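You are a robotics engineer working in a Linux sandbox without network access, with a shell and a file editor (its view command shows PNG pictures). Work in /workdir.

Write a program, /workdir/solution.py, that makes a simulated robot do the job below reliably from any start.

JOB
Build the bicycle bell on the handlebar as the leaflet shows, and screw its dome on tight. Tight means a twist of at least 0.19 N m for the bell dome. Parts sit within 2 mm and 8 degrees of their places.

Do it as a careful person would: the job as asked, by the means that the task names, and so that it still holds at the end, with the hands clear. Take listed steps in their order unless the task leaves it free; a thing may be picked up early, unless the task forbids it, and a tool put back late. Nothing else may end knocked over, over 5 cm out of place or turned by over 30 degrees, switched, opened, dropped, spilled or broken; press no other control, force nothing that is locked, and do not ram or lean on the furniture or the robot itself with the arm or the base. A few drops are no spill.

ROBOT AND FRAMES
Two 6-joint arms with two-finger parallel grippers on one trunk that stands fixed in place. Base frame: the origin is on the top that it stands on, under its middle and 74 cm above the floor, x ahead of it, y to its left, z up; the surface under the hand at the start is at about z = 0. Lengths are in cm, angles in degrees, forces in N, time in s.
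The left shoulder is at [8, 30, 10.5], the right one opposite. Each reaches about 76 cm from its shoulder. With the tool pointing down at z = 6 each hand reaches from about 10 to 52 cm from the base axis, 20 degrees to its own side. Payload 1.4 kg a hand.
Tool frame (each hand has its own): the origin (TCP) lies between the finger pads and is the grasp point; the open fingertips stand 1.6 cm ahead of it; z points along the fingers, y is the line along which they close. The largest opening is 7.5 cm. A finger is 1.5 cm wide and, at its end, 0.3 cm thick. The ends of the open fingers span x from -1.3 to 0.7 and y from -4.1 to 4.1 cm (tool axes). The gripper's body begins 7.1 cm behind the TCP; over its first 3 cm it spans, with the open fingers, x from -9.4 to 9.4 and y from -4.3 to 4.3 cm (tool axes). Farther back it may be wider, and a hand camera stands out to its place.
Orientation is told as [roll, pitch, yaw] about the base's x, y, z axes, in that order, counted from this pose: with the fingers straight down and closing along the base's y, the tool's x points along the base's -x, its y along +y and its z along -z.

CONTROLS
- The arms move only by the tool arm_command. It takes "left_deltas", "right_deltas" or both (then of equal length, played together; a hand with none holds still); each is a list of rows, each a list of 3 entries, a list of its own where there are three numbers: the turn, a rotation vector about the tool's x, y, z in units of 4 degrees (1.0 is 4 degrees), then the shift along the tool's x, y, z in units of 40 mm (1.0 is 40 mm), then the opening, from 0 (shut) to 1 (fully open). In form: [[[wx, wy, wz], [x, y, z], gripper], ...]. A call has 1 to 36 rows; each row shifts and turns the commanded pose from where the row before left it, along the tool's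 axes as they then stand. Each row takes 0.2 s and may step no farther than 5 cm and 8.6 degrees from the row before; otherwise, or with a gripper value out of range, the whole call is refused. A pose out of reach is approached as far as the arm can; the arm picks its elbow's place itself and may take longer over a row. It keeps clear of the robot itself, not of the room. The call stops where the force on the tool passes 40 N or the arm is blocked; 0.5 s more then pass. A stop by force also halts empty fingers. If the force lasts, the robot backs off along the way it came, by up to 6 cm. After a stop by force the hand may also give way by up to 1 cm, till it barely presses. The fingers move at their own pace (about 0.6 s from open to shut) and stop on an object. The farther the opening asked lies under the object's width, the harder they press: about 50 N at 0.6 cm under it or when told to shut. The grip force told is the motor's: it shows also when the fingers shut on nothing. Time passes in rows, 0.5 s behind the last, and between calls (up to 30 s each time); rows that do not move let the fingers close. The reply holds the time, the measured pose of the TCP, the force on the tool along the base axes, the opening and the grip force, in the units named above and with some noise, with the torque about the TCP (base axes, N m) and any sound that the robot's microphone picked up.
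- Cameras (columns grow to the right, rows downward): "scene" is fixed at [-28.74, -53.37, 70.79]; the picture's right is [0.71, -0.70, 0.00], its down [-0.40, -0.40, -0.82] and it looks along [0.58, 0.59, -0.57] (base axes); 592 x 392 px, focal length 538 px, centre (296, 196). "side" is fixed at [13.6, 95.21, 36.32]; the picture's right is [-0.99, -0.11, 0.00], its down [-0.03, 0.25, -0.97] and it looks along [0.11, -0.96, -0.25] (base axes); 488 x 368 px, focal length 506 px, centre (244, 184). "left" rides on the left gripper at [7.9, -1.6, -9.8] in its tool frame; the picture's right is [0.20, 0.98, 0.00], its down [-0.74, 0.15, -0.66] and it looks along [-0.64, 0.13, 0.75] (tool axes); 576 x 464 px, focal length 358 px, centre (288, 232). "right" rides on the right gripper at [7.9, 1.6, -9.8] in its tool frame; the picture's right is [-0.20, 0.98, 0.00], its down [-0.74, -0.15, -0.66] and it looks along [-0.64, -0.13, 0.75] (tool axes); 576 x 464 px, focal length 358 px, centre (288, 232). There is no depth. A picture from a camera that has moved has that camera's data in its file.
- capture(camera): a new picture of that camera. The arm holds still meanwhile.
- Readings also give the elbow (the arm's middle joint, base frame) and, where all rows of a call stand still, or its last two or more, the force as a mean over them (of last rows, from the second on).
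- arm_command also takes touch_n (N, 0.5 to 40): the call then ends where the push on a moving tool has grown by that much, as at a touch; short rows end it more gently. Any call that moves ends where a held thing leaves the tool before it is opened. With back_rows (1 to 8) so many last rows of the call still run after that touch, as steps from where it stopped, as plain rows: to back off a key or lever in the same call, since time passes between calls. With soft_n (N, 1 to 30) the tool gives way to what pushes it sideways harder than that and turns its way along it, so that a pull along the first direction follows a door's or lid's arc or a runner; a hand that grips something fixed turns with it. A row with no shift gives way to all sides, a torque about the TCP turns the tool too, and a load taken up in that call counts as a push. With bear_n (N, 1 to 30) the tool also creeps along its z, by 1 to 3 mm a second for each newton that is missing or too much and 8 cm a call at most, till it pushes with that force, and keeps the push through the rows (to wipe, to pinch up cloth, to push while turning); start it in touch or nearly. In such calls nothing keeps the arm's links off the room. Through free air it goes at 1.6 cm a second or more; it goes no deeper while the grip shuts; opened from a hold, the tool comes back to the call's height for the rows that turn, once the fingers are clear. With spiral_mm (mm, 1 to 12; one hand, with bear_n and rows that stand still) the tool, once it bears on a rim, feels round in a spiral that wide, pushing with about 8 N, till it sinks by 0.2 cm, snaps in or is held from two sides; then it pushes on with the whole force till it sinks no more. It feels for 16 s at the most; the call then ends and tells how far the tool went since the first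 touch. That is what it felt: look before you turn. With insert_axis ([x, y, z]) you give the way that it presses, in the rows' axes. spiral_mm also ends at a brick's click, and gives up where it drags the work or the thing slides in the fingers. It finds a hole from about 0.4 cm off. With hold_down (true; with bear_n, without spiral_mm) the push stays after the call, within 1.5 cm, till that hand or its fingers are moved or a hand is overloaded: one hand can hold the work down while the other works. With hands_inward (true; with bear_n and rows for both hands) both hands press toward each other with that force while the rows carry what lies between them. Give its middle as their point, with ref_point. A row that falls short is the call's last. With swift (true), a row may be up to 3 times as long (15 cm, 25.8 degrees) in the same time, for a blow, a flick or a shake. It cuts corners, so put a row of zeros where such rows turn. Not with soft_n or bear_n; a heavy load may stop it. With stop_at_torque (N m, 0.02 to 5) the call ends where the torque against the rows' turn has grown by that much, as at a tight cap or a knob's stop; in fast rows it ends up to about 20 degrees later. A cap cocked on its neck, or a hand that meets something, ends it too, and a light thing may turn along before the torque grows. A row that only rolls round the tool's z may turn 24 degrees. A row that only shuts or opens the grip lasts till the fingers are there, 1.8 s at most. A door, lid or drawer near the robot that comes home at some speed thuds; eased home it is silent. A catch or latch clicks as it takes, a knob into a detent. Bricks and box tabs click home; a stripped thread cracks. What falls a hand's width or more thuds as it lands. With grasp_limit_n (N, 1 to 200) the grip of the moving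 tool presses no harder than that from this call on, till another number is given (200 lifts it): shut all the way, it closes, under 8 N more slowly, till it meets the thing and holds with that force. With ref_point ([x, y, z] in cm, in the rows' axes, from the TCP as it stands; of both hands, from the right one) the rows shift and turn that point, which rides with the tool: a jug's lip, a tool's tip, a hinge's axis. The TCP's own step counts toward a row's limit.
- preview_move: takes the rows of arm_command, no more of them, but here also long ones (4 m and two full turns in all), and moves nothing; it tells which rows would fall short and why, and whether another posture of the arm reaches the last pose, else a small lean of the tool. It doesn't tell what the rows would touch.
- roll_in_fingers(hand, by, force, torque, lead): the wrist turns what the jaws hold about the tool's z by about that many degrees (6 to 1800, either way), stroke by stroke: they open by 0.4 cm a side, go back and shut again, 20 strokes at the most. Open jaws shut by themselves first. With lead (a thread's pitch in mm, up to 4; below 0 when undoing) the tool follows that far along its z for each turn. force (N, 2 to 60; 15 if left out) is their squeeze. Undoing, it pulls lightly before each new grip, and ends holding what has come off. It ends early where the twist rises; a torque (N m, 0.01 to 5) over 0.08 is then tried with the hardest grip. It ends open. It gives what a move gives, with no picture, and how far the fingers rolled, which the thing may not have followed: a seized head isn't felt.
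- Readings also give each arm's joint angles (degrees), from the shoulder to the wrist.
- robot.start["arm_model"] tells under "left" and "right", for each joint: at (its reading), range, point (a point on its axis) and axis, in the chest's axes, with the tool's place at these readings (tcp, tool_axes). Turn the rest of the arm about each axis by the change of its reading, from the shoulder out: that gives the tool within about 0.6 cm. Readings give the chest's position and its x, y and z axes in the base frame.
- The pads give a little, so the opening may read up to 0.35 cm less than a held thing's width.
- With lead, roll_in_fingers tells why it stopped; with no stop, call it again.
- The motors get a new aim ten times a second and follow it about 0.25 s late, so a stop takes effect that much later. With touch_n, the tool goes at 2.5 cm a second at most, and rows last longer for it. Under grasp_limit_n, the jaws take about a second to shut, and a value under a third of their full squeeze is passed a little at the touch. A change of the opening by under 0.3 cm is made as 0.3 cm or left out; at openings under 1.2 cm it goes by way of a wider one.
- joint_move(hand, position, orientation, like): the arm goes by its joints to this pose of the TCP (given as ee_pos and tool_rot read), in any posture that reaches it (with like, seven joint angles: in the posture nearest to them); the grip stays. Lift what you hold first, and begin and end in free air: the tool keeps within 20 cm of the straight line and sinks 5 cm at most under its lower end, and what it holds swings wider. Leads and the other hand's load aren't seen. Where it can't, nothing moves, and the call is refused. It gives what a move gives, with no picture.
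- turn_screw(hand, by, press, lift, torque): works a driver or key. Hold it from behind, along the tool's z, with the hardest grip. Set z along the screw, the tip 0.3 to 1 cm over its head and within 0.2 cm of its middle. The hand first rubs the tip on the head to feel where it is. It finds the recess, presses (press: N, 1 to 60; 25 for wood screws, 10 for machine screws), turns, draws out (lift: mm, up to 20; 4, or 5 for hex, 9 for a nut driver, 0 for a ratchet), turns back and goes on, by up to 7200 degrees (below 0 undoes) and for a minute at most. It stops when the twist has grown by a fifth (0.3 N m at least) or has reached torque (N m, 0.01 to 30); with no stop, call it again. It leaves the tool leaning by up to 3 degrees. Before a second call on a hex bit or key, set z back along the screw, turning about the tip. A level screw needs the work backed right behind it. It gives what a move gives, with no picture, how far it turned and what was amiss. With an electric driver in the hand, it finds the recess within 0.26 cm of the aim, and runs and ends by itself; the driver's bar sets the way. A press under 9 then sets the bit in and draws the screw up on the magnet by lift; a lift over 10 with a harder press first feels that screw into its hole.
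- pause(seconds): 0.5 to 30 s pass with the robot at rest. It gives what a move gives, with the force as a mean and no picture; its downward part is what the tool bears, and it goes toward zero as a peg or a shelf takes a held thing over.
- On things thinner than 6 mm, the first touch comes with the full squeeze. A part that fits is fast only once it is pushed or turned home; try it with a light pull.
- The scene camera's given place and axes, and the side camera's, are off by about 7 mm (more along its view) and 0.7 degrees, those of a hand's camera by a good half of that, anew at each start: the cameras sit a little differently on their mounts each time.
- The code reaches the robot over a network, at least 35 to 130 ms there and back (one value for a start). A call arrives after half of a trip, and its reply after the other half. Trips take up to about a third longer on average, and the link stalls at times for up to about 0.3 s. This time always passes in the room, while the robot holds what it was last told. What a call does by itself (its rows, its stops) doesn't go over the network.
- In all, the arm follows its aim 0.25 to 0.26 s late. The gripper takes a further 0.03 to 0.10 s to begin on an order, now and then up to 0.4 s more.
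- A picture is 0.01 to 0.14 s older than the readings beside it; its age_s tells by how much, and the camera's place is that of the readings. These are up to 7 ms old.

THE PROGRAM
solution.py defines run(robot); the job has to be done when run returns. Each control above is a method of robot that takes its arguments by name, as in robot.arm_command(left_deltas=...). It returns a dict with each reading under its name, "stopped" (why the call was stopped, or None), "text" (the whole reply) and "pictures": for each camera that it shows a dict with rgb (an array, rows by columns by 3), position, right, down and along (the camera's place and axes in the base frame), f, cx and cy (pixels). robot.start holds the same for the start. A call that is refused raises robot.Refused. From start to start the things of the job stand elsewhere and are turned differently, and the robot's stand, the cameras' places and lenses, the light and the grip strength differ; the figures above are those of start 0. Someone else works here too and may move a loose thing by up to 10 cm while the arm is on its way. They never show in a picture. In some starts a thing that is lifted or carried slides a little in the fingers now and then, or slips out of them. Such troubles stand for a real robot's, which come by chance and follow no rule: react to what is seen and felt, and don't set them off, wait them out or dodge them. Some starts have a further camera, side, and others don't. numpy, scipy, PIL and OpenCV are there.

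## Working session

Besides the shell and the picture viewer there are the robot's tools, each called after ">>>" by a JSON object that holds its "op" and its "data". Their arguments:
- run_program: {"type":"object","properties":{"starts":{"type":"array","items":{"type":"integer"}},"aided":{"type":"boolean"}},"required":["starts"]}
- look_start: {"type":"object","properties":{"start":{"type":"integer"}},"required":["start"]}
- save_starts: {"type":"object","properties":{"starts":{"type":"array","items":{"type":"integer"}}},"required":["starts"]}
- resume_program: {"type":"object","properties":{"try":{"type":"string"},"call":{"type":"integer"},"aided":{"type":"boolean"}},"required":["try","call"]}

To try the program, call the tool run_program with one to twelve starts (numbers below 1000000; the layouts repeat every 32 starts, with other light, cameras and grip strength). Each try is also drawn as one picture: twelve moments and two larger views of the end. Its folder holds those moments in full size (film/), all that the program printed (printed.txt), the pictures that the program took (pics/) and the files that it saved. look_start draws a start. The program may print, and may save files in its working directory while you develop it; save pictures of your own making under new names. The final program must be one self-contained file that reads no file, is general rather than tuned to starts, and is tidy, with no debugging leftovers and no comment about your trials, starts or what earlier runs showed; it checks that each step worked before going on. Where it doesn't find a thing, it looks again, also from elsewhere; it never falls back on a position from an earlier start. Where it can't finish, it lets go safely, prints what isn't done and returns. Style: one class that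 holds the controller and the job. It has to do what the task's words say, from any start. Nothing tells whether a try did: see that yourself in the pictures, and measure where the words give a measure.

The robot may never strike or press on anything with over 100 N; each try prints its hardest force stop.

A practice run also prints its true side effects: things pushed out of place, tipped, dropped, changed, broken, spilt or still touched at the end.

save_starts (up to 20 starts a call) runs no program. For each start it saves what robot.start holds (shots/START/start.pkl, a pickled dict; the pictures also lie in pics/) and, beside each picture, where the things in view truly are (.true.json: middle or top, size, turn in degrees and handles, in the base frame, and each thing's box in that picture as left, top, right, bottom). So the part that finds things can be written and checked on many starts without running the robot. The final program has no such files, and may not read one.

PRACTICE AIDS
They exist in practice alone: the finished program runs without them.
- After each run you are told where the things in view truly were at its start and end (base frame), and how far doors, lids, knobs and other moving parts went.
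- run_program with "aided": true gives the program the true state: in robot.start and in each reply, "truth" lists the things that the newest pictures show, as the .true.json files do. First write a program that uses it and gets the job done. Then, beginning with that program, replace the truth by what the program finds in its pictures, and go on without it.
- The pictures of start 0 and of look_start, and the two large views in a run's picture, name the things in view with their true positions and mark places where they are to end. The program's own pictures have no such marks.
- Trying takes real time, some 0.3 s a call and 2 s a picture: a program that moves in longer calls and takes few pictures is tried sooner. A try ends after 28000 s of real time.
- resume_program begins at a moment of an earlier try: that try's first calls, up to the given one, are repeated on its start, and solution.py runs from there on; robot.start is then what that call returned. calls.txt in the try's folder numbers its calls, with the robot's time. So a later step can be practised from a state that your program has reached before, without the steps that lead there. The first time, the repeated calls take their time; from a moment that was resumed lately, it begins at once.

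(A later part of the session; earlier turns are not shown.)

View /tmp/a.png

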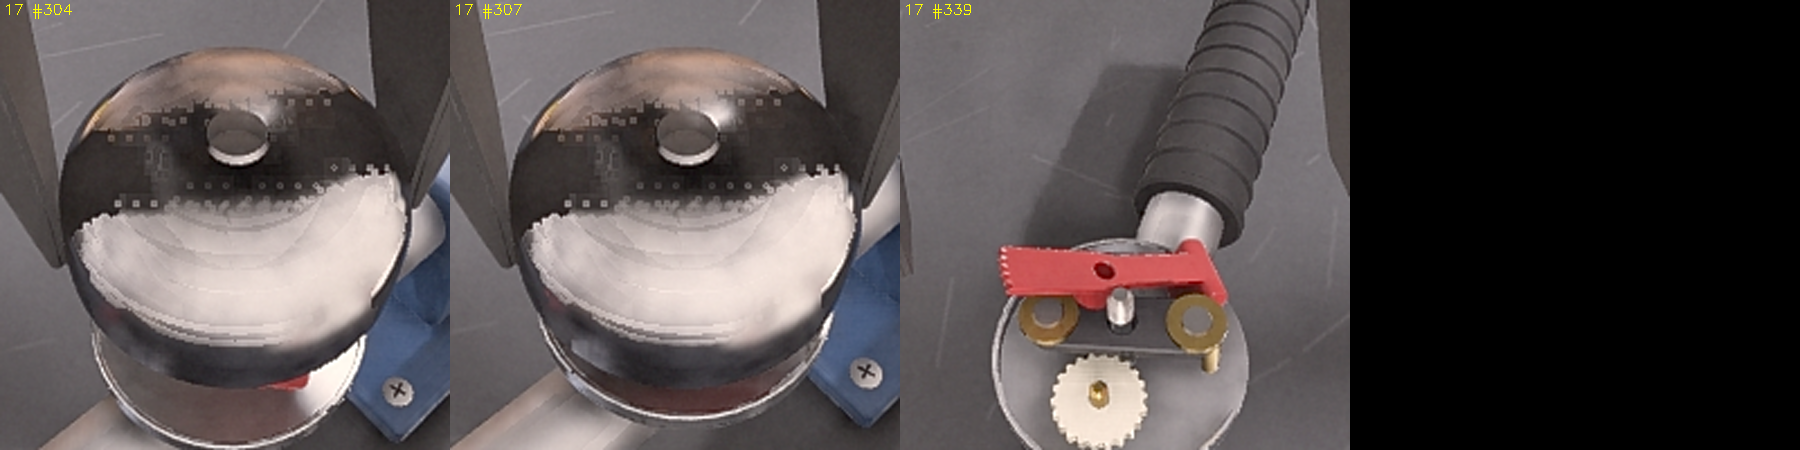

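```bash
cd /workdir/dev; ls; wc -l p*_*.py; df -h /workdir | tail -1
```

```text
L.sh
__pycache__
a1.pkl
a1.py
a2.py
a3.py
bak029
bak032
bak033
bak034
bak036
bak037
bak040
base.pkl
base.py
base2.pkl
big0.pkl
big1.pkl
build.py
cal
calls.py
crops.py
data.py
e40.py
e41.py
e42.py
e_dome.py
e_dome2.py
e_drop.py
e_meet.py
e_prev.py
e_res.py
e_survey.py
e_touch.py
ed.py
ed35.py
ed36.py
ed37.py
ed38.py
ed39.py
ed40.py
ed41.py
ed42.py
ed43.py
ed44.py
ed45.py
ed46.py
ed47.py
f1.py
f2.py
f3.py
fitshapes.py
full.py
g1.py
g10.py
g11.py
g12.py
g13.py
g14.py
g15.py
g16.py
g17.py
g18.py
g19.py
g2.py
g20.py
g21.py
g22.py
g23.py
g24.py
g25.py
g3.py
g4.py
g5.py
g6.py
g7.py
g8.py
g9.py
geo.py
h1.py
h2.py
kin.py
l1.py
l2.py
l3.py
lib.py
logged.py
m1.py
m_base.py
m_base2.py
m_dome.py
m_fing.py
m_fing2.py
m_parts.py
m_scene.py
m_scene2.py
matches.pkl
mont.py
mounts.pkl
o.txt
o0.txt
o1.txt
p1_geometry.py
p2_shapes.py
p3_vision.py
p4_arm.py
p5_job.py
par.sh
py
res.sh
scene.pkl
scene2.pkl
seats.sh
sfm.py
shape.py
shw.py
t1.py
t10.py
t11.py
t12.py
t13.py
t2.py
t3.py
t4.py
t5.py
t5b.py
t6.py
t7.py
t8.py
t9.py
trk.py
truth.py
v1.py
v2.py
v3.py
v4.py
v8.py
v9.py
w1.py
w2.py
w3.py
w4.py
w5.py
walk34.pkl
walk43.pkl
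walk59.pkl
   139 p1_geometry.py
   122 p2_shapes.py
   251 p3_vision.py
   194 p4_arm.py
  1238 p5_job.py
  1944 total
/dev/vda        252G   31G   51G  38% /
```

```bash
cd /workdir/dev; cat p4_arm.py
```

```text
# ----------------------------------------------------------------------------------------------- arms

HANDS = ('left', 'right')
JOINTS = [0, 1, 3, 4, 5, 6]  # the readings list a third joint that this arm doesn't have
DOWN = pose([0, 180, 0])  # the tool pointing down, closing along y
TIP = 1.6  # from the TCP to the fingertips
WIDEST = 7.5
RISE = .8  # how far a hand goes straight up from a grasp before it draws back along its fingers


def read_tool(reading, hand):
    turn = Rotation.from_euler('xyz', reading[hand + '_tool_rot'], degrees=True).as_rotvec(degrees=True)
    return pose(turn, reading[hand + '_ee_pos']) @ DOWN


def partner(hand):
    return HANDS[hand == 'left']


def arm_model(start, hand):
    told = start['arm_model'][hand]
    chest = pose(shift=start['chest position'])
    chest[:3, :3] = np.transpose(start['chest axes'])
    home = pose(Rotation.from_matrix(np.transpose(told['tool_axes'])).as_rotvec(degrees=True), told['tcp'])
    points, lens = carry(chest, np.array(told['point'])[JOINTS]), picture(start['pictures'][hand])
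    return NS(at=np.array(told['at'])[JOINTS], limits=np.array(told['range'])[JOINTS], home=chest @ home,
              points=points, axes=unit(np.array(told['axis'])[JOINTS] @ chest[:3, :3].T), foot=points[0] * [1, 1, 0],
              offsets=np.zeros(6), drift=np.eye(4), lens=lens, tinge=tinge_of(start['pictures'][hand]),
              mount=inv(read_tool(start, hand)) @ lens.T, opening=WIDEST, held=None, parked=False)


def forward(arm, q):
    """The tool's pose at these joint angles, how a degree of each joint nudges it, and the joints' places."""
    T, axes, points = np.eye(4), [], []
    for i, (axis, point) in enumerate(zip(arm.axes, arm.points)):
        T = T @ pose(shift=point) @ pose(np.multiply.outer(q[..., i] - arm.at[i], axis)) @ pose(shift=-point)
        axes.append(T[..., :3, :3] @ axis)
        points.append(carry(T, point))
    T, axes = T @ arm.home, np.stack(axes, -1)
    levers = T[..., :3, 3:] - np.stack(points, -1)
    return T, np.concatenate([axes, np.radians(np.cross(axes, levers, axis=-2))], -2), points


def fold_room(arm, T, shoulder, elbow):
    """How far the hand and its camera, taken as two balls, keep from the arm's own base and upper arm."""
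    spine = [(shoulder - Z * drop, 0) for drop in (2, 5, 8)]
    spine += [(shoulder + share * (elbow - shoulder), 1.8) for share in (.15, .3, .45, .6, .75)]
    balls = (carry(T, [-3.4, 0, -5.9]), 12.4), (carry(T, arm.mount[:3, 3] - 2 * Z), 8.6)
    return np.min([norm(middle - point, axis=-1) - radius + slimmer
                   for (middle, radius), (point, slimmer) in product(balls, spine)], 0)


def inverse(arm, T):
    """Joint angles for these tool poses, elbow up, and how many degrees the arm has to spare there."""
    q = np.tile(arm.at, T.shape[:-2] + (1,))
    bearing = heading(carry(T, [-4.4, 0, -12]) - arm.foot)
    q[..., 0] = bearing * arm.axes[0, 2]
    q[..., 5] = wrap(heading(T[..., :3, 1]) - 90 - bearing) * np.sign(arm.axes[5, 2])
    scale = np.array([.3, .3, .3, 1, 1, 1])
    for _ in range(12):
        reached, J, points = forward(arm, q)
        miss, J = gap(T, reached) * scale, J * scale[:, None]
        Jt = np.swapaxes(J, -1, -2)
        step = np.linalg.solve(Jt @ J + 1e-4 * np.eye(6), Jt @ miss[..., None])[..., 0]
        q = q + step / np.maximum(np.abs(step).max(-1, keepdims=True) / 30, 1)
    q[..., 5] = wrap(q[..., 5])
    read = q - arm.offsets
    spare = np.minimum(read - arm.limits[:, 0], arm.limits[:, 1] - read).min(-1)
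    spare = np.minimum(spare, 4 * fold_room(arm, T, *points[1:3]))
    return q, np.where(norm(miss, axis=-1) < .02, spare, -90)


def between(a, b, step, turn=7.):
    """Poses on the straight way from a to b, without a."""
    way = gap(b, a)
    count = int(np.ceil(max(norm(way[3:]) / step, norm(way[:3]) / turn, 1e-6)))
    return nudged(a, np.outer(np.arange(1, count + 1) / count, way))


def through(poses, step):
    """The same for a way through several poses."""
    return np.concatenate([between(a, b, step) for a, b in zip(poses, poses[1:])])


def backed(tool, distance):
    return tool @ pose(shift=-Z * distance)


def drawn(tool, distance):
    """The tool on its way back from a grasp."""
    return shifted(backed(tool, max(distance - RISE, 0)), Z * min(distance, RISE))


def hull_points(opening):
    """Points on the skin of the hand with its camera, in the tool frame."""
    fingers = []
    for z in np.r_[TIP:-2:-.3, -2:-7.2:-.85]:
        far, thick = (np.interp(z, FINGER[:, 0], column) for column in FINGER[:, 1:].T)
        pad = opening / 2 + .047 * (TIP - z)
        for share in np.linspace(0, 1, 3 + int(-far / .4) if z > -2 else 4):
            x, back = far + share * (.57 - far), pad + thick * share + min(thick, .45) * (1 - share)
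            fingers += [(x, side * y, z) for side in (1, -1) for y in (pad, back)]
    body = [*product((-9.4, -6, -2.5, 1), (-4.6, 0, 4.6), (-7.1, -10)), *product((6.5, 9.4), (-3, 3), (-8.8, -12)),
            *[(x, y, z) for z in (-14, -19, -24) for x, y in arc(5, count=8, at=(-4.4, 0))]]
    return np.array(fingers + body)


def clearance(points, placed, enough=3., margin=0.):
    """How far each stack of points keeps from the placed shapes, beyond its margins; more than enough isn't told."""
    least = np.full(points.shape[:-1], float(enough))
    for body, T in placed:
        local = carry(inv(T), points)
        for solid in body.solids:
            near = ((local > solid.corners.min(0) - enough) & (local < solid.corners.max(0) + enough)).all(-1)
            least[near] = np.minimum(least[near], (local[near] @ solid.normals.T - solid.offsets).max(-1))
    return (least - margin).min(-1)


def hand_room(tools, opening, placed, enough=3.):
    """How far a hand in these poses keeps from the placed shapes, beyond a margin that grows from the fingertips."""
    points, flat = hull_points(opening), tools.reshape(-1, 4, 4)
    margins = np.interp(TIP - points[:, 2], (0, 1, 3, 8), (0, .2, .25, .7))
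    batches = np.array_split(flat, len(flat) // 100 + 1)
    room = [clearance(carry(batch, points), placed, enough, margins) for batch in batches]
    return np.concatenate(room).reshape(tools.shape[:-2])


def whole_hand(tool, opening):
    """A hand with its wrist and camera, as placed shapes."""
    wrist = shape(prism(oblong(10.4, 5.6), -13, -6.5, 'plain', step=9), disc(6.5, -30, -13, 'plain', (-4.4, 0), step=9))
    return [(finger_shape(opening), tool), (wrist, tool)]


# ---------------------------------------------------------------------------------------------- parts

def grasps(name, *kinds):
    """The ways to hold a part: the tool's poses in its frame, the widths, and whether it can be seated so.

    Each kind tells the width, the point that is pinched, how far the fingertips pass it, and the yaws and tilts.
    """
    found = []
    for kind, (width, point, depth, yaws, tilts) in enumerate(kinds):
        tools = np.array([pose(Z * yaw, point) @ pose(Y * tilt) @ DOWN @ pose(shift=[-.06, 0, depth - TIP])
                          for yaw, tilt in product(yaws, tilts)])
        free = clearance(carry(tools, hull_points(width + .3)), [(SHAPES[name], np.eye(4))]) > 0
        found += [(T, width, kind) for T in tools[free]]
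    tools, widths, kind = map(np.array, zip(*found))
    return NS(tools=tools, widths=widths, seats=kind == 0)


def takeovers(name, giving, width):
    """The grasps by which a second hand can take a part that is held so, their widths, and how awkward they are."""
    part = PARTS[name]
    steep = angle(part.grasps.tools[:, :3, 2], -Z) < 17
    tools = pose(np.outer(part.alike, Z))[:, None] @ backed(part.grasps.tools[steep], -.15)
    tools, widths = tools.reshape(-1, 4, 4), np.tile(part.grasps.widths[steep], len(part.alike))
    giver, room = whole_hand(giving, width + RELEASE), np.zeros(len(tools))
    for taken in set(widths):
        room[widths == taken] = np.min([hand_room(backed(tools[widths == taken], back), taken + SLACK, giver, 1.2)
                                        for back in (-.3, 2)], 0)
    return tools, widths, np.exp(np.minimum((.15 - room) / .25, 20))


SLACK, NEAR, RELEASE = 1., .75, .45  # how much wider than a part the fingers open: to take it, on the bell, to leave it
STEEP, ROUND = range(-16, 17, 4), range(-180, 180, 10)
ANY_YAW, BOTH_WAYS = range(0, 360, 15), (0, 180)
TURNING = ('lever', 'striker')  # these spin on their pins, and have to point a certain way

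# The parts in the leaflet's order: the seat on the bell, the height at which the part meets its pin,
# how well its edges have to match there, the yaws that make no difference, and the grasps.
PARTS = {
    'lever': NS(
        seat=pose(Z * (PIN_LINE + 180), [*LEVER_PIN, 0]), entry=PIN_TOP, match=.3, alike=(0,), grasps=grasps(
            'lever', (.89, (0, 0, .62), .24, ANY_YAW, STEEP[::2]), (1.68, (2.57, -.18, .7), .3, (-4, 176), ROUND),
            *[(.59, (2.57, y - .18, .85), .15, (86, 266), ROUND) for y in (-.5, .5)])),
    'gear': NS(
        seat=pose(shift=[*GEAR_PIN, 0]), entry=PIN_TOP, match=.45, alike=ANY_YAW, grasps=grasps(
            'gear', (1.86, (0, 0, .65), .35, (0,), STEEP), (1.86, (0, 0, .62), .2, (0,), ROUND),
            (.78, (0, 0, .2), .15, (0,), ROUND))),
    'bridge': NS(
        seat=pose(Z * PIN_LINE, [*(LEVER_PIN + GEAR_PIN) / 2, .8]), entry=PIN_TOP, match=.42, alike=BOTH_WAYS,
        grasps=grasps('bridge', (3.52, (0, 0, .3), .2, (90,), STEEP), (3.52, (0, 0, .21), .15, (90,), ROUND),
                      (.92, (0, 0, .3), .2, (0,), STEEP), (.92, (1.1, 0, .21), .15, BOTH_WAYS, ROUND))),
    'striker': NS(
        seat=pose(Z * 90, [0, 0, .4]), entry=POST_TOP, match=.42, alike=BOTH_WAYS, grasps=grasps(
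            'striker', (4.29, (0, 0, 1.29), .55, (90,), STEEP), (4.29, (0, 0, 1.25), .25, (90,), ROUND),
            (1.16, (0, 0, 1.06), .3, (0,), ROUND), (1.25, (1.52, 0, 1.2), .3, (-25, 0, 25, 155, 180, 205), ROUND),
            (.78, (0, 0, .15), .25, range(0, 180, 45), ROUND))),
    'dome': NS(
        seat=pose(shift=[0, 0, .8]), entry=1.25, match=.2, alike=ANY_YAW, grasps=grasps(
            'dome', (2 * DOME_RADIUS, (0, 0, .9), .5, (0,), (0,)), (2 * DOME_RADIUS, (0, 0, .5), .3, (0,), ROUND))),
}
```

```bash
cd /workdir/dev; sed -n 1,420p p5_job.py
```

```text
# ------------------------------------------------------------------------------------------------ job

import sys; sys.path.insert(0, '/workdir/dev'); np.set_printoptions(linewidth=200, suppress=True, precision=2)  # dbg
HOVER, CLOSE = 3.5, 1.3  # how high over a grasp or a seat the hand stops to look
PARKING = (17, -15, 14)  # the stance of an idle hand
OPEN_HAND, IDLE_ARM = finger_shape(WIDEST), shape(disc(9, 0, 40, 'plain', step=9))
APART = 6  # how far from the meeting a hand begins and ends a hand-over
ADRIFT = [.5, .5, 1, .5, .5, .5]  # how far a calibrated hand may still be turned and shifted
LIFT = 1.2  # how much higher the hand turns back on the dome, so as to pass the lever's thumb pad
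STEP = .22  # the length of a step when feeling downward
PULL = np.array([1, 1, 1, .25, .25, 0])  # how far the command is led aside meanwhile, at the most
TIGHT = .19  # N m; the twist is read with the wrist's friction in it, so it is taken to twice that


class Trouble(Exception):
    """A step didn't come off, and may be tried again."""


class Failure(Exception):
    """The job can't be finished."""


class BellBuilder:
    """Moves the two arms, keeps track of where things are, and builds the bell."""

    def __init__(self, robot):
        self.robot = robot
        self.reading = robot.start
        self.arms = {hand: arm_model(robot.start, hand) for hand in HANDS}
        self.active = HANDS[0]
        self.places = {}
        self.last_known = dict.fromkeys(PARTS, np.eye(4))
        self.checked = set()
        self.sightings = []
        self.tried = []
        self.glimpses = []
        self.fixtures = shape(
            prism(oblong(150, 150), -5, 0, 'plain', step=50), disc(6.5, 0, 12, 'plain'), disc(3.5, 12, 90, 'plain'),
            *[disc(4.3, 0, 35, 'plain', arm.foot[:2]) for arm in self.arms.values()])
        self.table = None

    def say(self, *a): getattr(self.robot, 'say', print)(f'{self.reading["time_s"]:6.1f} #{getattr(self.robot, "n", 0)}', *[np.round(x, 2) if isinstance(x, (float, np.floating, np.ndarray)) else x for x in a])  # dbg
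    # -- moving

    def joints(self, hand):
        return np.array(self.reading[hand + '_joint angles'])[JOINTS]

    def width(self, hand):
        return self.reading[hand + '_gripper_width']

    def holds(self, hand):
        """Tells whether something keeps the fingers from closing as far as they are told."""
        return self.width(hand) > self.arms[hand].opening + .2

    def correction(self, hand, q):
        """From where the tool is read to where it truly is, at these joint readings."""
        arm = self.arms[hand]
        return arm.drift @ forward(arm, q + arm.offsets)[0] @ inv(forward(arm, q)[0])

    def tool(self, hand):
        return self.correction(hand, self.joints(hand)) @ read_tool(self.reading, hand)

    def rows(self, hand, path):
        arm = self.arms[hand]
        aims = inv(self.correction(hand, inverse(arm, path)[0] - arm.offsets)) @ path
        steps = twist(inv(np.concatenate([[read_tool(self.reading, hand)], aims[:-1]])) @ aims) / 4
        return [[step[:3].tolist(), step[3:].tolist(), arm.opening / WIDEST] for step in steps]

    def command(self, hand, rows, **options):
        self.active = hand
        try:
            self.reading = self.robot.arm_command(**{hand + '_deltas': rows}, **options)
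        except self.robot.Refused as refusal:
            raise Trouble(f'a move was refused: {refusal}')
        return self.reading['stopped']

    def stay(self, hand, count=1, **options):
        return self.command(hand, [[[0, 0, 0], [0, 0, 0], self.arms[hand].opening / WIDEST]] * count, **options)

    def along(self, hand, path):
        """How far along a path the hand is."""
        return norm(gap(path, self.tool(hand)) * [.3, .3, .3, 1, 1, 1], axis=1).argmin()

    def follow(self, hand, path, **options):
        """Moves through these poses, passing over those out of reach.

        A stop is a trouble, unless an option asks for it: then True is returned.
        """
        self.arms[hand].parked = False
        while len(path):
            way = np.r_[between(self.tool(hand), path[0], 4.), path[1:]]
            stopped = self.command(hand, self.rows(hand, way[:36]), **options)
            done = self.along(hand, way[:36]) + 2 if 'out of reach' in self.reading['text'] else 36
            if 'out of reach' in self.reading['text']: self.say('SHORT', done, len(way), self.joints(hand))  # dbg
            path = way[max(done, len(way) - len(path) + 1):]
            if self.arms[hand].held and not self.holds(hand):
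                raise Trouble(f'the {self.arms[hand].held.name} has slipped out of the fingers')
            if stopped and options:
                return True
            if stopped or not options and norm(self.reading[hand + '_force']) > 15:
                raise Trouble(stopped or f'the {hand} hand has run into something')

    def move(self, hand, goal, step=1.):
        self.follow(hand, between(self.tool(hand), goal, step))

    def draw_back(self, hand):
        tool = self.tool(hand)
        self.follow(hand, through([tool, drawn(tool, RISE), drawn(tool, HOVER)], .8))

    def settle(self, hand, goal, within=.05, tries=4):
        """Moves to a pose in free air, and makes up for what the soft joints leave."""
        for _ in range(tries):
            self.move(hand, goal, .6)
            miss = gap(goal, self.tool(hand))
            if norm(miss[3:5]) < within and abs(miss[5]) < 3 * within and norm(miss[:3]) < 1:
                break
            if norm(self.reading[hand + '_force']) > 6:
                raise Trouble(f'the {hand} hand is caught on something')

    def lower(self, hand, goal, past=0.):
        """Comes down onto a pose, or so far past it, in small steps; the joints stick if they have to reverse.

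        Where the hand bears on something first, it eases off. Returns how high over the pose it got to.
        """
        pull, lag = np.zeros(6), 0
        while lag < 2:
            here = self.tool(hand)
            miss = gap(goal, here)
            if miss[5] > past - .05:
                self.say('lower free', miss)  # dbg
                return -miss[5]
            step = np.clip(pull + miss / 2, -PULL, PULL) - pull
            pull, step[5] = pull + step, max(.6 * (miss[5] - past) - .04, -STEP)
            self.move(hand, nudged(here, step))
            sunk = (here - self.tool(hand))[2, 3]
            lag -= step[5] + sunk
            if sunk < .06 and self.reading[hand + '_force'][2] > 3.5:
                break
        here = self.tool(hand)
        self.say('lower bears', gap(goal, here), lag, self.reading[hand + '_force'][2])  # dbg
        self.move(hand, shifted(here, Z * np.clip(lag - .1, 0, .7)))
        return (here - goal)[2, 3]

    def grip(self, hand, opening, **options):
        self.arms[hand].opening = min(opening, WIDEST)
        self.stay(hand, **options)

    def placed(self, *but):
        return [(SHAPES[name], T) for name, T in self.places.items() if name not in but]

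    def obstacles(self, hand, *but):
        """What a hand has to keep clear of; the other one will be parked, unless it holds a part."""
        other = partner(hand)
        beside = (whole_hand(self.tool(other), self.width(other)) if self.arms[other].held else
                  [(IDLE_ARM, pose(shift=carry(self.stance(other, *PARKING), Z * TIP)))])
        return [(self.fixtures, np.eye(4)), *beside, *self.placed(*but)]

    def room(self, hand, tools, opening, *but, enough=3.):
        return hand_room(tools, opening, self.obstacles(hand, *but), enough)

    def can_hold(self, hand, place):
        """Tells whether the hand can bring its part to this place, as it holds it now."""
        arm = self.arms[hand]
        tool = place @ inv(arm.held.T)
        return inverse(arm, tool)[1] > 1 and self.room(hand, tool, arm.held.width + .15, enough=1) > -.25

    def raised(self, hand, T, height):
        """T lifted to this height, if lower, and leaning outward as far as the arm needs for that."""
        arm = self.arms[hand]
        outward = unit((T[:3, 3] - arm.foot) * [1, 1, 0])
        leans = np.outer(np.arange(0, 44, 4), np.cross(outward, Z))
        poses = nudged(T, np.c_[leans, np.tile(Z * max(height - T[2, 3], 0), (len(leans), 1))])
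        q, spare = inverse(arm, poses)
        best = np.minimum(spare, 2).argmax()
        return (poses[best], q[best]) if spare[best] > -1 else (T, inverse(arm, T)[0])

    def route(self, hand, here, goal, back, height):
        """A way that keeps to this height, and leaves and nears low poses so far along the fingers."""
        start, end = (backed(T, back * (T[2, 3] < 9)) for T in (here, goal))
        (a, q_a), (b, q_b) = self.raised(hand, start, height), self.raised(hand, end, height)
        way = forward(self.arms[hand], np.linspace(q_a, q_b, 41))[0]
        size = np.abs(twist(inv(way[:-1]) @ way[1:]))
        count = int(40 * max(norm(size[:, :3], axis=1).max() / 7, norm(size[:, 3:], axis=1).max() / 3.5)) + 1
        way = forward(self.arms[hand], np.linspace(q_a, q_b, count + 1)[1:])[0]
        return np.concatenate([through([here, start, a], 1.5), way, through([b, end, goal], 1.5)])

    def travel(self, hand, goal):
        """Goes to a pose in free air by the lowest way that keeps clear."""
        arm, routes = self.arms[hand], []
        arm.drift = np.eye(4)
        here = self.tool(hand)
        for back, height in product((0, 5), (0, 6, 9, 13, 16, 20)):
            path = self.route(hand, here, goal, back, height)
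            probes = through([here, *path], 1.)
            room = self.room(hand, probes, max(arm.opening, self.width(hand)))
            if arm.held:
                load = carry(probes @ arm.held.T, SHAPES[arm.held.name].points[::15])
                room = np.minimum(room, clearance(load, self.obstacles(hand)))
            from_end = np.minimum(*(norm(probes[:, :3, 3] - T[:3, 3], axis=1) * .3 + end
                                    for T, end in ((here, room[0]), (goal, room[-1]))))
            routes.append((np.minimum(room - np.minimum(from_end - .2, 2), 0).min(), -len(routes), path))
            if routes[-1][0] == 0:
                break
        if max(r[0] for r in routes) < -.5: self.say('tight route', np.array([r[0] for r in routes]), room.min())  # dbg
        self.follow(hand, max(routes)[2])

    def stance(self, hand, radius, bearing, height, lean=0, roll=0):
        """A tool pose told from the arm's foot; bearing and roll count toward the robot's middle."""
        foot = self.arms[hand].foot
        inward = -np.sign(foot[1])
        return (pose(Z * bearing * inward, foot) @ pose(-Y * lean, [radius, 0, height])
                @ pose(Z * roll * inward) @ DOWN)

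    def park(self, hand):
        if not self.arms[hand].parked:
            self.travel(hand, self.stance(hand, *PARKING))
            self.arms[hand].parked = True

    def go(self, hand, goal):
        """Travels with one hand, the other being out of the way."""
        self.park(partner(hand))
        self.travel(hand, goal)

    # -- looking

    def look(self, hand):
        pic = picture(self.robot.capture(camera=hand)['pictures'][hand], self.arms[hand].tinge)
        pic.hand, pic.q, pic.read = hand, self.joints(hand), read_tool(self.reading, hand)
        pic.fingers = finger_shape(self.width(hand))
        return self.repose(pic)

    def repose(self, pic):
        """Brings the place of a picture's camera up to date with the calibration."""
        pic.tool = self.correction(pic.hand, pic.q) @ pic.read
        pic.T, pic.screens = pic.tool @ self.arms[pic.hand].mount, [(pic.fingers, pic.tool)]
        return pic

    def sight(self, name, pic):
        """Tells whether a picture shows the bell, or the board, and keeps what it shows for the calibration."""
        spread = [3, 3, 10, 3, 3, 2]
        finds = [search(name, pic, blob, UPRIGHT, 0, spread) for blob in blobs(pic, name)[:2]]
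        finds += [locate(SHAPES[name], self.places[name], pic, spread)] if name in self.places else []
        found = max(finds, key=merit, default=None)
        if not found or found.match < LOOKS[name].match or found.share < .3:
            return False
        doubt = 9 * inv(found.sureness + .01 * np.eye(6)) + np.diag(np.square([.3, .3, .3, .12, .12, .12]))
        self.sightings.append(NS(name=name, hand=pic.hand, q=pic.q, merit=found.match * found.share,
                                 T=inv(self.correction(pic.hand, pic.q)) @ found.T,
                                 weight=np.linalg.cholesky(inv(doubt)).T))
        return True

    def calibrate(self):
        """Finds the joints' zero errors under which the bell and the board show level, and the bell at one place."""
        def misses(unknown):
            self.arms['left'].offsets, self.arms['right'].offsets = unknown[:6], unknown[6:12]
            self.places['bell'] = pose(Z * unknown[12], [*unknown[13:], TABLE_TO_FLOOR])
            out = [unknown[:12]]
            for seen in self.sightings:
                T = self.correction(seen.hand, seen.q) @ seen.T
                if seen.name == 'board':
                    self.places['board'] = pose(Z * heading(T[:3, 0]), T[:3, 3] * [1, 1, 0])
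                miss = seen.weight @ gap(self.places[seen.name], T)
                out.append(miss / (1 + miss @ miss / 16) ** .4)
            return np.concatenate(out)

        self.sightings.sort(key=lambda seen: seen.merit)
        for bell in [seen.T for seen in self.sightings if seen.name == 'bell'][-1:]:
            guess = np.r_[np.zeros(12), heading(bell[:3, 0]), bell[:2, 3]]
            misses(least_squares(misses, guess, xtol=1e-3, ftol=1e-3).x)

    def stand(self, name, spot):
        """The height of the part's stand on the board if it is at this spot, else 0."""
        if name not in STANDS or 'board' not in self.places:
            return 0
        return STANDS[name][2] * (norm(np.abs(carry(inv(self.places['board']), spot)[:2]) - STANDS[name][:2]) < 1.5)

    def floor(self, name, spot):
        """The height of what a part at this spot would lie on."""
        heights = np.arange(0, 2.2, .05)
        column = (spot * [1, 1, 0] + np.outer(heights, Z))[:, None]
        return heights[clearance(column, self.placed('leaflet', *PARTS)) < .02].max(initial=self.stand(name, spot))

    def grounded(self, name, T, way=Z):
        """T set straight if it is near a way that the part may lie, and moved along this way till it rests."""
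        for rest in LOOKS[name].rests:
            up = T[:3, :3] @ lying(name, rest)[2, :3]
            if angle(up, Z) < 5:
                T = nudged(T, np.r_[np.degrees(np.cross(up, Z)), 0, 0, 0])
        points, way, stand = carry(T, SHAPES[name].points[::3]), way / way[2], self.stand(name, T[:3, 3])
        if stand and T[2, 2] > .99:
            return shifted(T, way * (stand - points[:, 2].min()))
        rises, ground = np.arange(-1.2, 1, .02), [(self.fixtures, np.eye(4)), *self.placed(name, 'leaflet')]
        free = clearance(points + np.outer(rises, way)[:, None], ground, .1) > -.08
        return shifted(T, way * min(rises[1:][free[1:] & ~free[:-1]] + .07, key=abs, default=0))

    def spot(self, name, pic, rests=None, least=0.):
        """Looks for a loose part anywhere in a picture; returns its merit if that is over the least."""
        others, finds = self.placed(name, 'board'), []
        for blob in blobs(pic, name)[:6]:
            if not hidden([(self.fixtures, np.eye(4)), *others], pic.T[:3, 3], blob.spot[None] + Z * .3, .25)[0]:
                finds += [search(name, pic, blob, rest, self.floor(name, blob.spot), [4, 4, 15, 2, 2, .4], others)
                          for rest in rests or LOOKS[name].rests]
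                best = max(finds, key=lambda found: merit(found) + .04 * (found.T[2, 2] > .9))
                self.glimpses.append(best)
                self.say('   rests', name, np.array([merit(f) for f in finds]), least)  # dbg
                if merit(best) > max(LOOKS[name].match, least):
                    self.places[name] = self.grounded(name, best.T, best.T[:3, 3] - pic.T[:3, 3])
                    self.say('spotted', name, best.match, best.share, twist(best.T))  # dbg
                    return merit(best)

    def spot_astray(self, name, pic):
        """Looks for a part that lies anyhow on the bell's base."""
        middle, look = self.places['bell'][:3, 3] + Z * .7, LOOKS[name]
        patch = NS(pixel=project(pic, middle), scale=3 / look.span * pic.f / norm(middle - pic.T[:3, 3]))
        best = max((search(name, pic, patch, rest, TABLE_TO_FLOOR + rise, [15, 15, 15, 2, 2, .4], self.placed(name))
                    for rest in look.rests for rise in (0, .8)), key=merit)
        self.say('astray', name, best.match, best.share, twist(inv(self.places['bell']) @ best.T))  # dbg
        self.robot.show(pic, [(name, best.T), ('bell', self.places['bell'])], 'astray')  # dbg
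        if merit(best) > look.match:
            self.places[name] = self.grounded(name, best.T, best.T[:3, 3] - pic.T[:3, 3])
            return True

    def in_view(self, hand, tool):
        """How well the hand's camera would show each point of the table from this pose."""
        lens = self.arms[hand].lens
        lens.T = tool @ self.arms[hand].mount
        shown = framed(lens, project(lens, self.table), 30)
        shown[shown] = ~hidden([(OPEN_HAND, tool), *self.placed(*PARTS, 'board')], lens.T[:3, 3], self.table[shown], .8)
        return shown * np.minimum(26 / norm(self.table - lens.T[:3, 3], axis=1), 1) ** 3

    def near(self, place, distance):
        """How near each point of the table is to a place, from 1 down to 0."""
        return np.exp(-norm((self.table - place[:3, 3])[:, :2], axis=1) / distance)

    def repeats(self, tools):
        """How often a hand has been sent to each of these poses to look for a part or to take it."""
        misses = (np.abs(tools - T) for T in self.tried)
        return sum((norm(miss[..., :3, 3], axis=-1) < 1) & (miss[..., :3, :3] < .3).all((-1, -2)) for miss in misses)

    def find(self, names, doubt):
        """Looks about until these parts are spotted, first where the doubt about the table is greatest."""
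        views = []
        for hand in HANDS * any(name not in self.places for name in names):
            tools = np.array([self.stance(hand, radius, bearing, height, lean, roll)
                              for (radius, height, lean), bearing, roll in product(
                                  ((19, 13, 0), (27, 12, 0), (35, 10, 0), (43, 11, 20), (50, 12, 35)),
                                  range(-45, 91, 15), (-80, 0, 80))])
            tools = tools[(inverse(self.arms[hand], tools)[1] > 3) & (self.room(hand, tools, WIDEST) > 2)]
            views += [NS(hand=hand, tool=tool, shows=self.in_view(hand, tool) / (1 + self.repeats(tool)))
                      for tool in tools]
        for _ in range(30):
            if all(name in self.places for name in names):
                break
            views.sort(key=lambda view: view.shows @ doubt * (.6 if self.arms[view.hand].parked else 1))
            view = views.pop()
            self.tried.append(view.tool)
            self.arms[view.hand].opening = WIDEST
            self.go(view.hand, view.tool)
            pic, doubt = self.look(view.hand), doubt * (1 - .85 * view.shows)
            for name in names:
                if name not in self.places:
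                    self.spot(name, pic)

    def survey(self):
        """Measures the cameras' and the joints' errors, and finds what the same pictures show."""
        pics, outlooks = [], []
        for turn, hand in product((0, -15, 10), HANDS):
            if sum(pic.shows_bell for pic in pics if pic.hand == hand) < 3:
                self.go(hand, self.stance(hand, 25, 0, 24, 55))
                outlooks.append(self.look(hand))
                self.arms[hand].mount = camera_on_tool(outlooks[-1])
                for radius, bearing, roll in ((24, 30, 0), (26, 60, 0), (30, 55, -70), (30, 35, 70), (28, 40, 110)):
                    self.go(hand, self.stance(hand, radius, bearing + turn, 15, 0, roll))
                    pics.append(self.look(hand))
                    self.sight('board', pics[-1])
                    pics[-1].shows_bell = self.sight('bell', pics[-1])
                self.calibrate()
                for pic in pics:
                    pic.shows_bell = pic.shows_bell or self.sight('bell', self.repose(pic))
                self.calibrate()
        if 'bell' not in self.places:
            raise Failure('the base of the bell is not to be seen')
        bell, (across, along) = self.places['bell'], BENCH
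        self.places['leaflet'] = find_leaflet(
            [picture(self.robot.start['pictures']['scene']), *map(self.repose, outlooks + pics)], bell)
        walls = ((across + 50, -49), (across + 50, 49), (0, along + 55), (0, -along - 55))
        self.fixtures = shape(self.fixtures,
                              *[prism(oblong(50, 50, at=at), -10, 90, 'plain', T=bell, step=50) for at in walls])
        self.table = carry(bell, np.mgrid[-across:across:3, -along:along:3, -6:-5].reshape(3, -1).T)
        unseen = np.prod([1 - .85 * self.in_view(pic.hand, pic.tool) for pic in pics], 0) * self.near(bell, 25)
        self.find(['board'], unseen * self.near(bell @ pose(shift=Y * 25), 10))
        for name in PARTS:
            best = 0
            for pic in pics:
                if best < 1.25 * LOOKS[name].match:
                    best = self.spot(name, pic, least=best) or best
        self.find(PARTS, unseen)
        return True

    # -- planning

    def efforts(self, hand, name, poses, slacks):
        """How awkward each grasp is on a part in each of these poses and like yaws; the more so if it was tried.

        The joints' limits, the tilt, the room beside the fingers, and the camera's sight and room count.
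        """
        part, arm = PARTS[name], self.arms[hand]
        tools = (poses[:, None] @ pose(np.outer(part.alike, Z)))[:, :, None] @ part.grasps.tools
        tilt, effort = angle(tools[..., :3, 2], -Z), np.full(tools.shape[:3], np.inf)
        for width in set(part.grasps.widths):
            k = (tilt < 45) & (part.grasps.widths == width) & (norm(tools[..., :3, 3] - arm.foot, axis=-1) < 60)
            if k.any():
                hovers = shifted(tools[k], Z * HOVER), drawn(tools[k], HOVER)
                spare = inverse(arm, np.array([tools[k], *hovers]))[1].min(0)
                k[k], spare = spare > 3, spare[spare > 3] - 1.5
                places, way = poses[np.nonzero(k)[0]], np.array([tools[k], drawn(tools[k], RISE)])
                room = np.min([hand_room(inv(places) @ way, width + SLACK, [(SHAPES[name], np.eye(4))], 1.2),
                               *[self.room(hand, way, width + slack, name, enough=1.2) for slack in slacks]], (0, 1))
```

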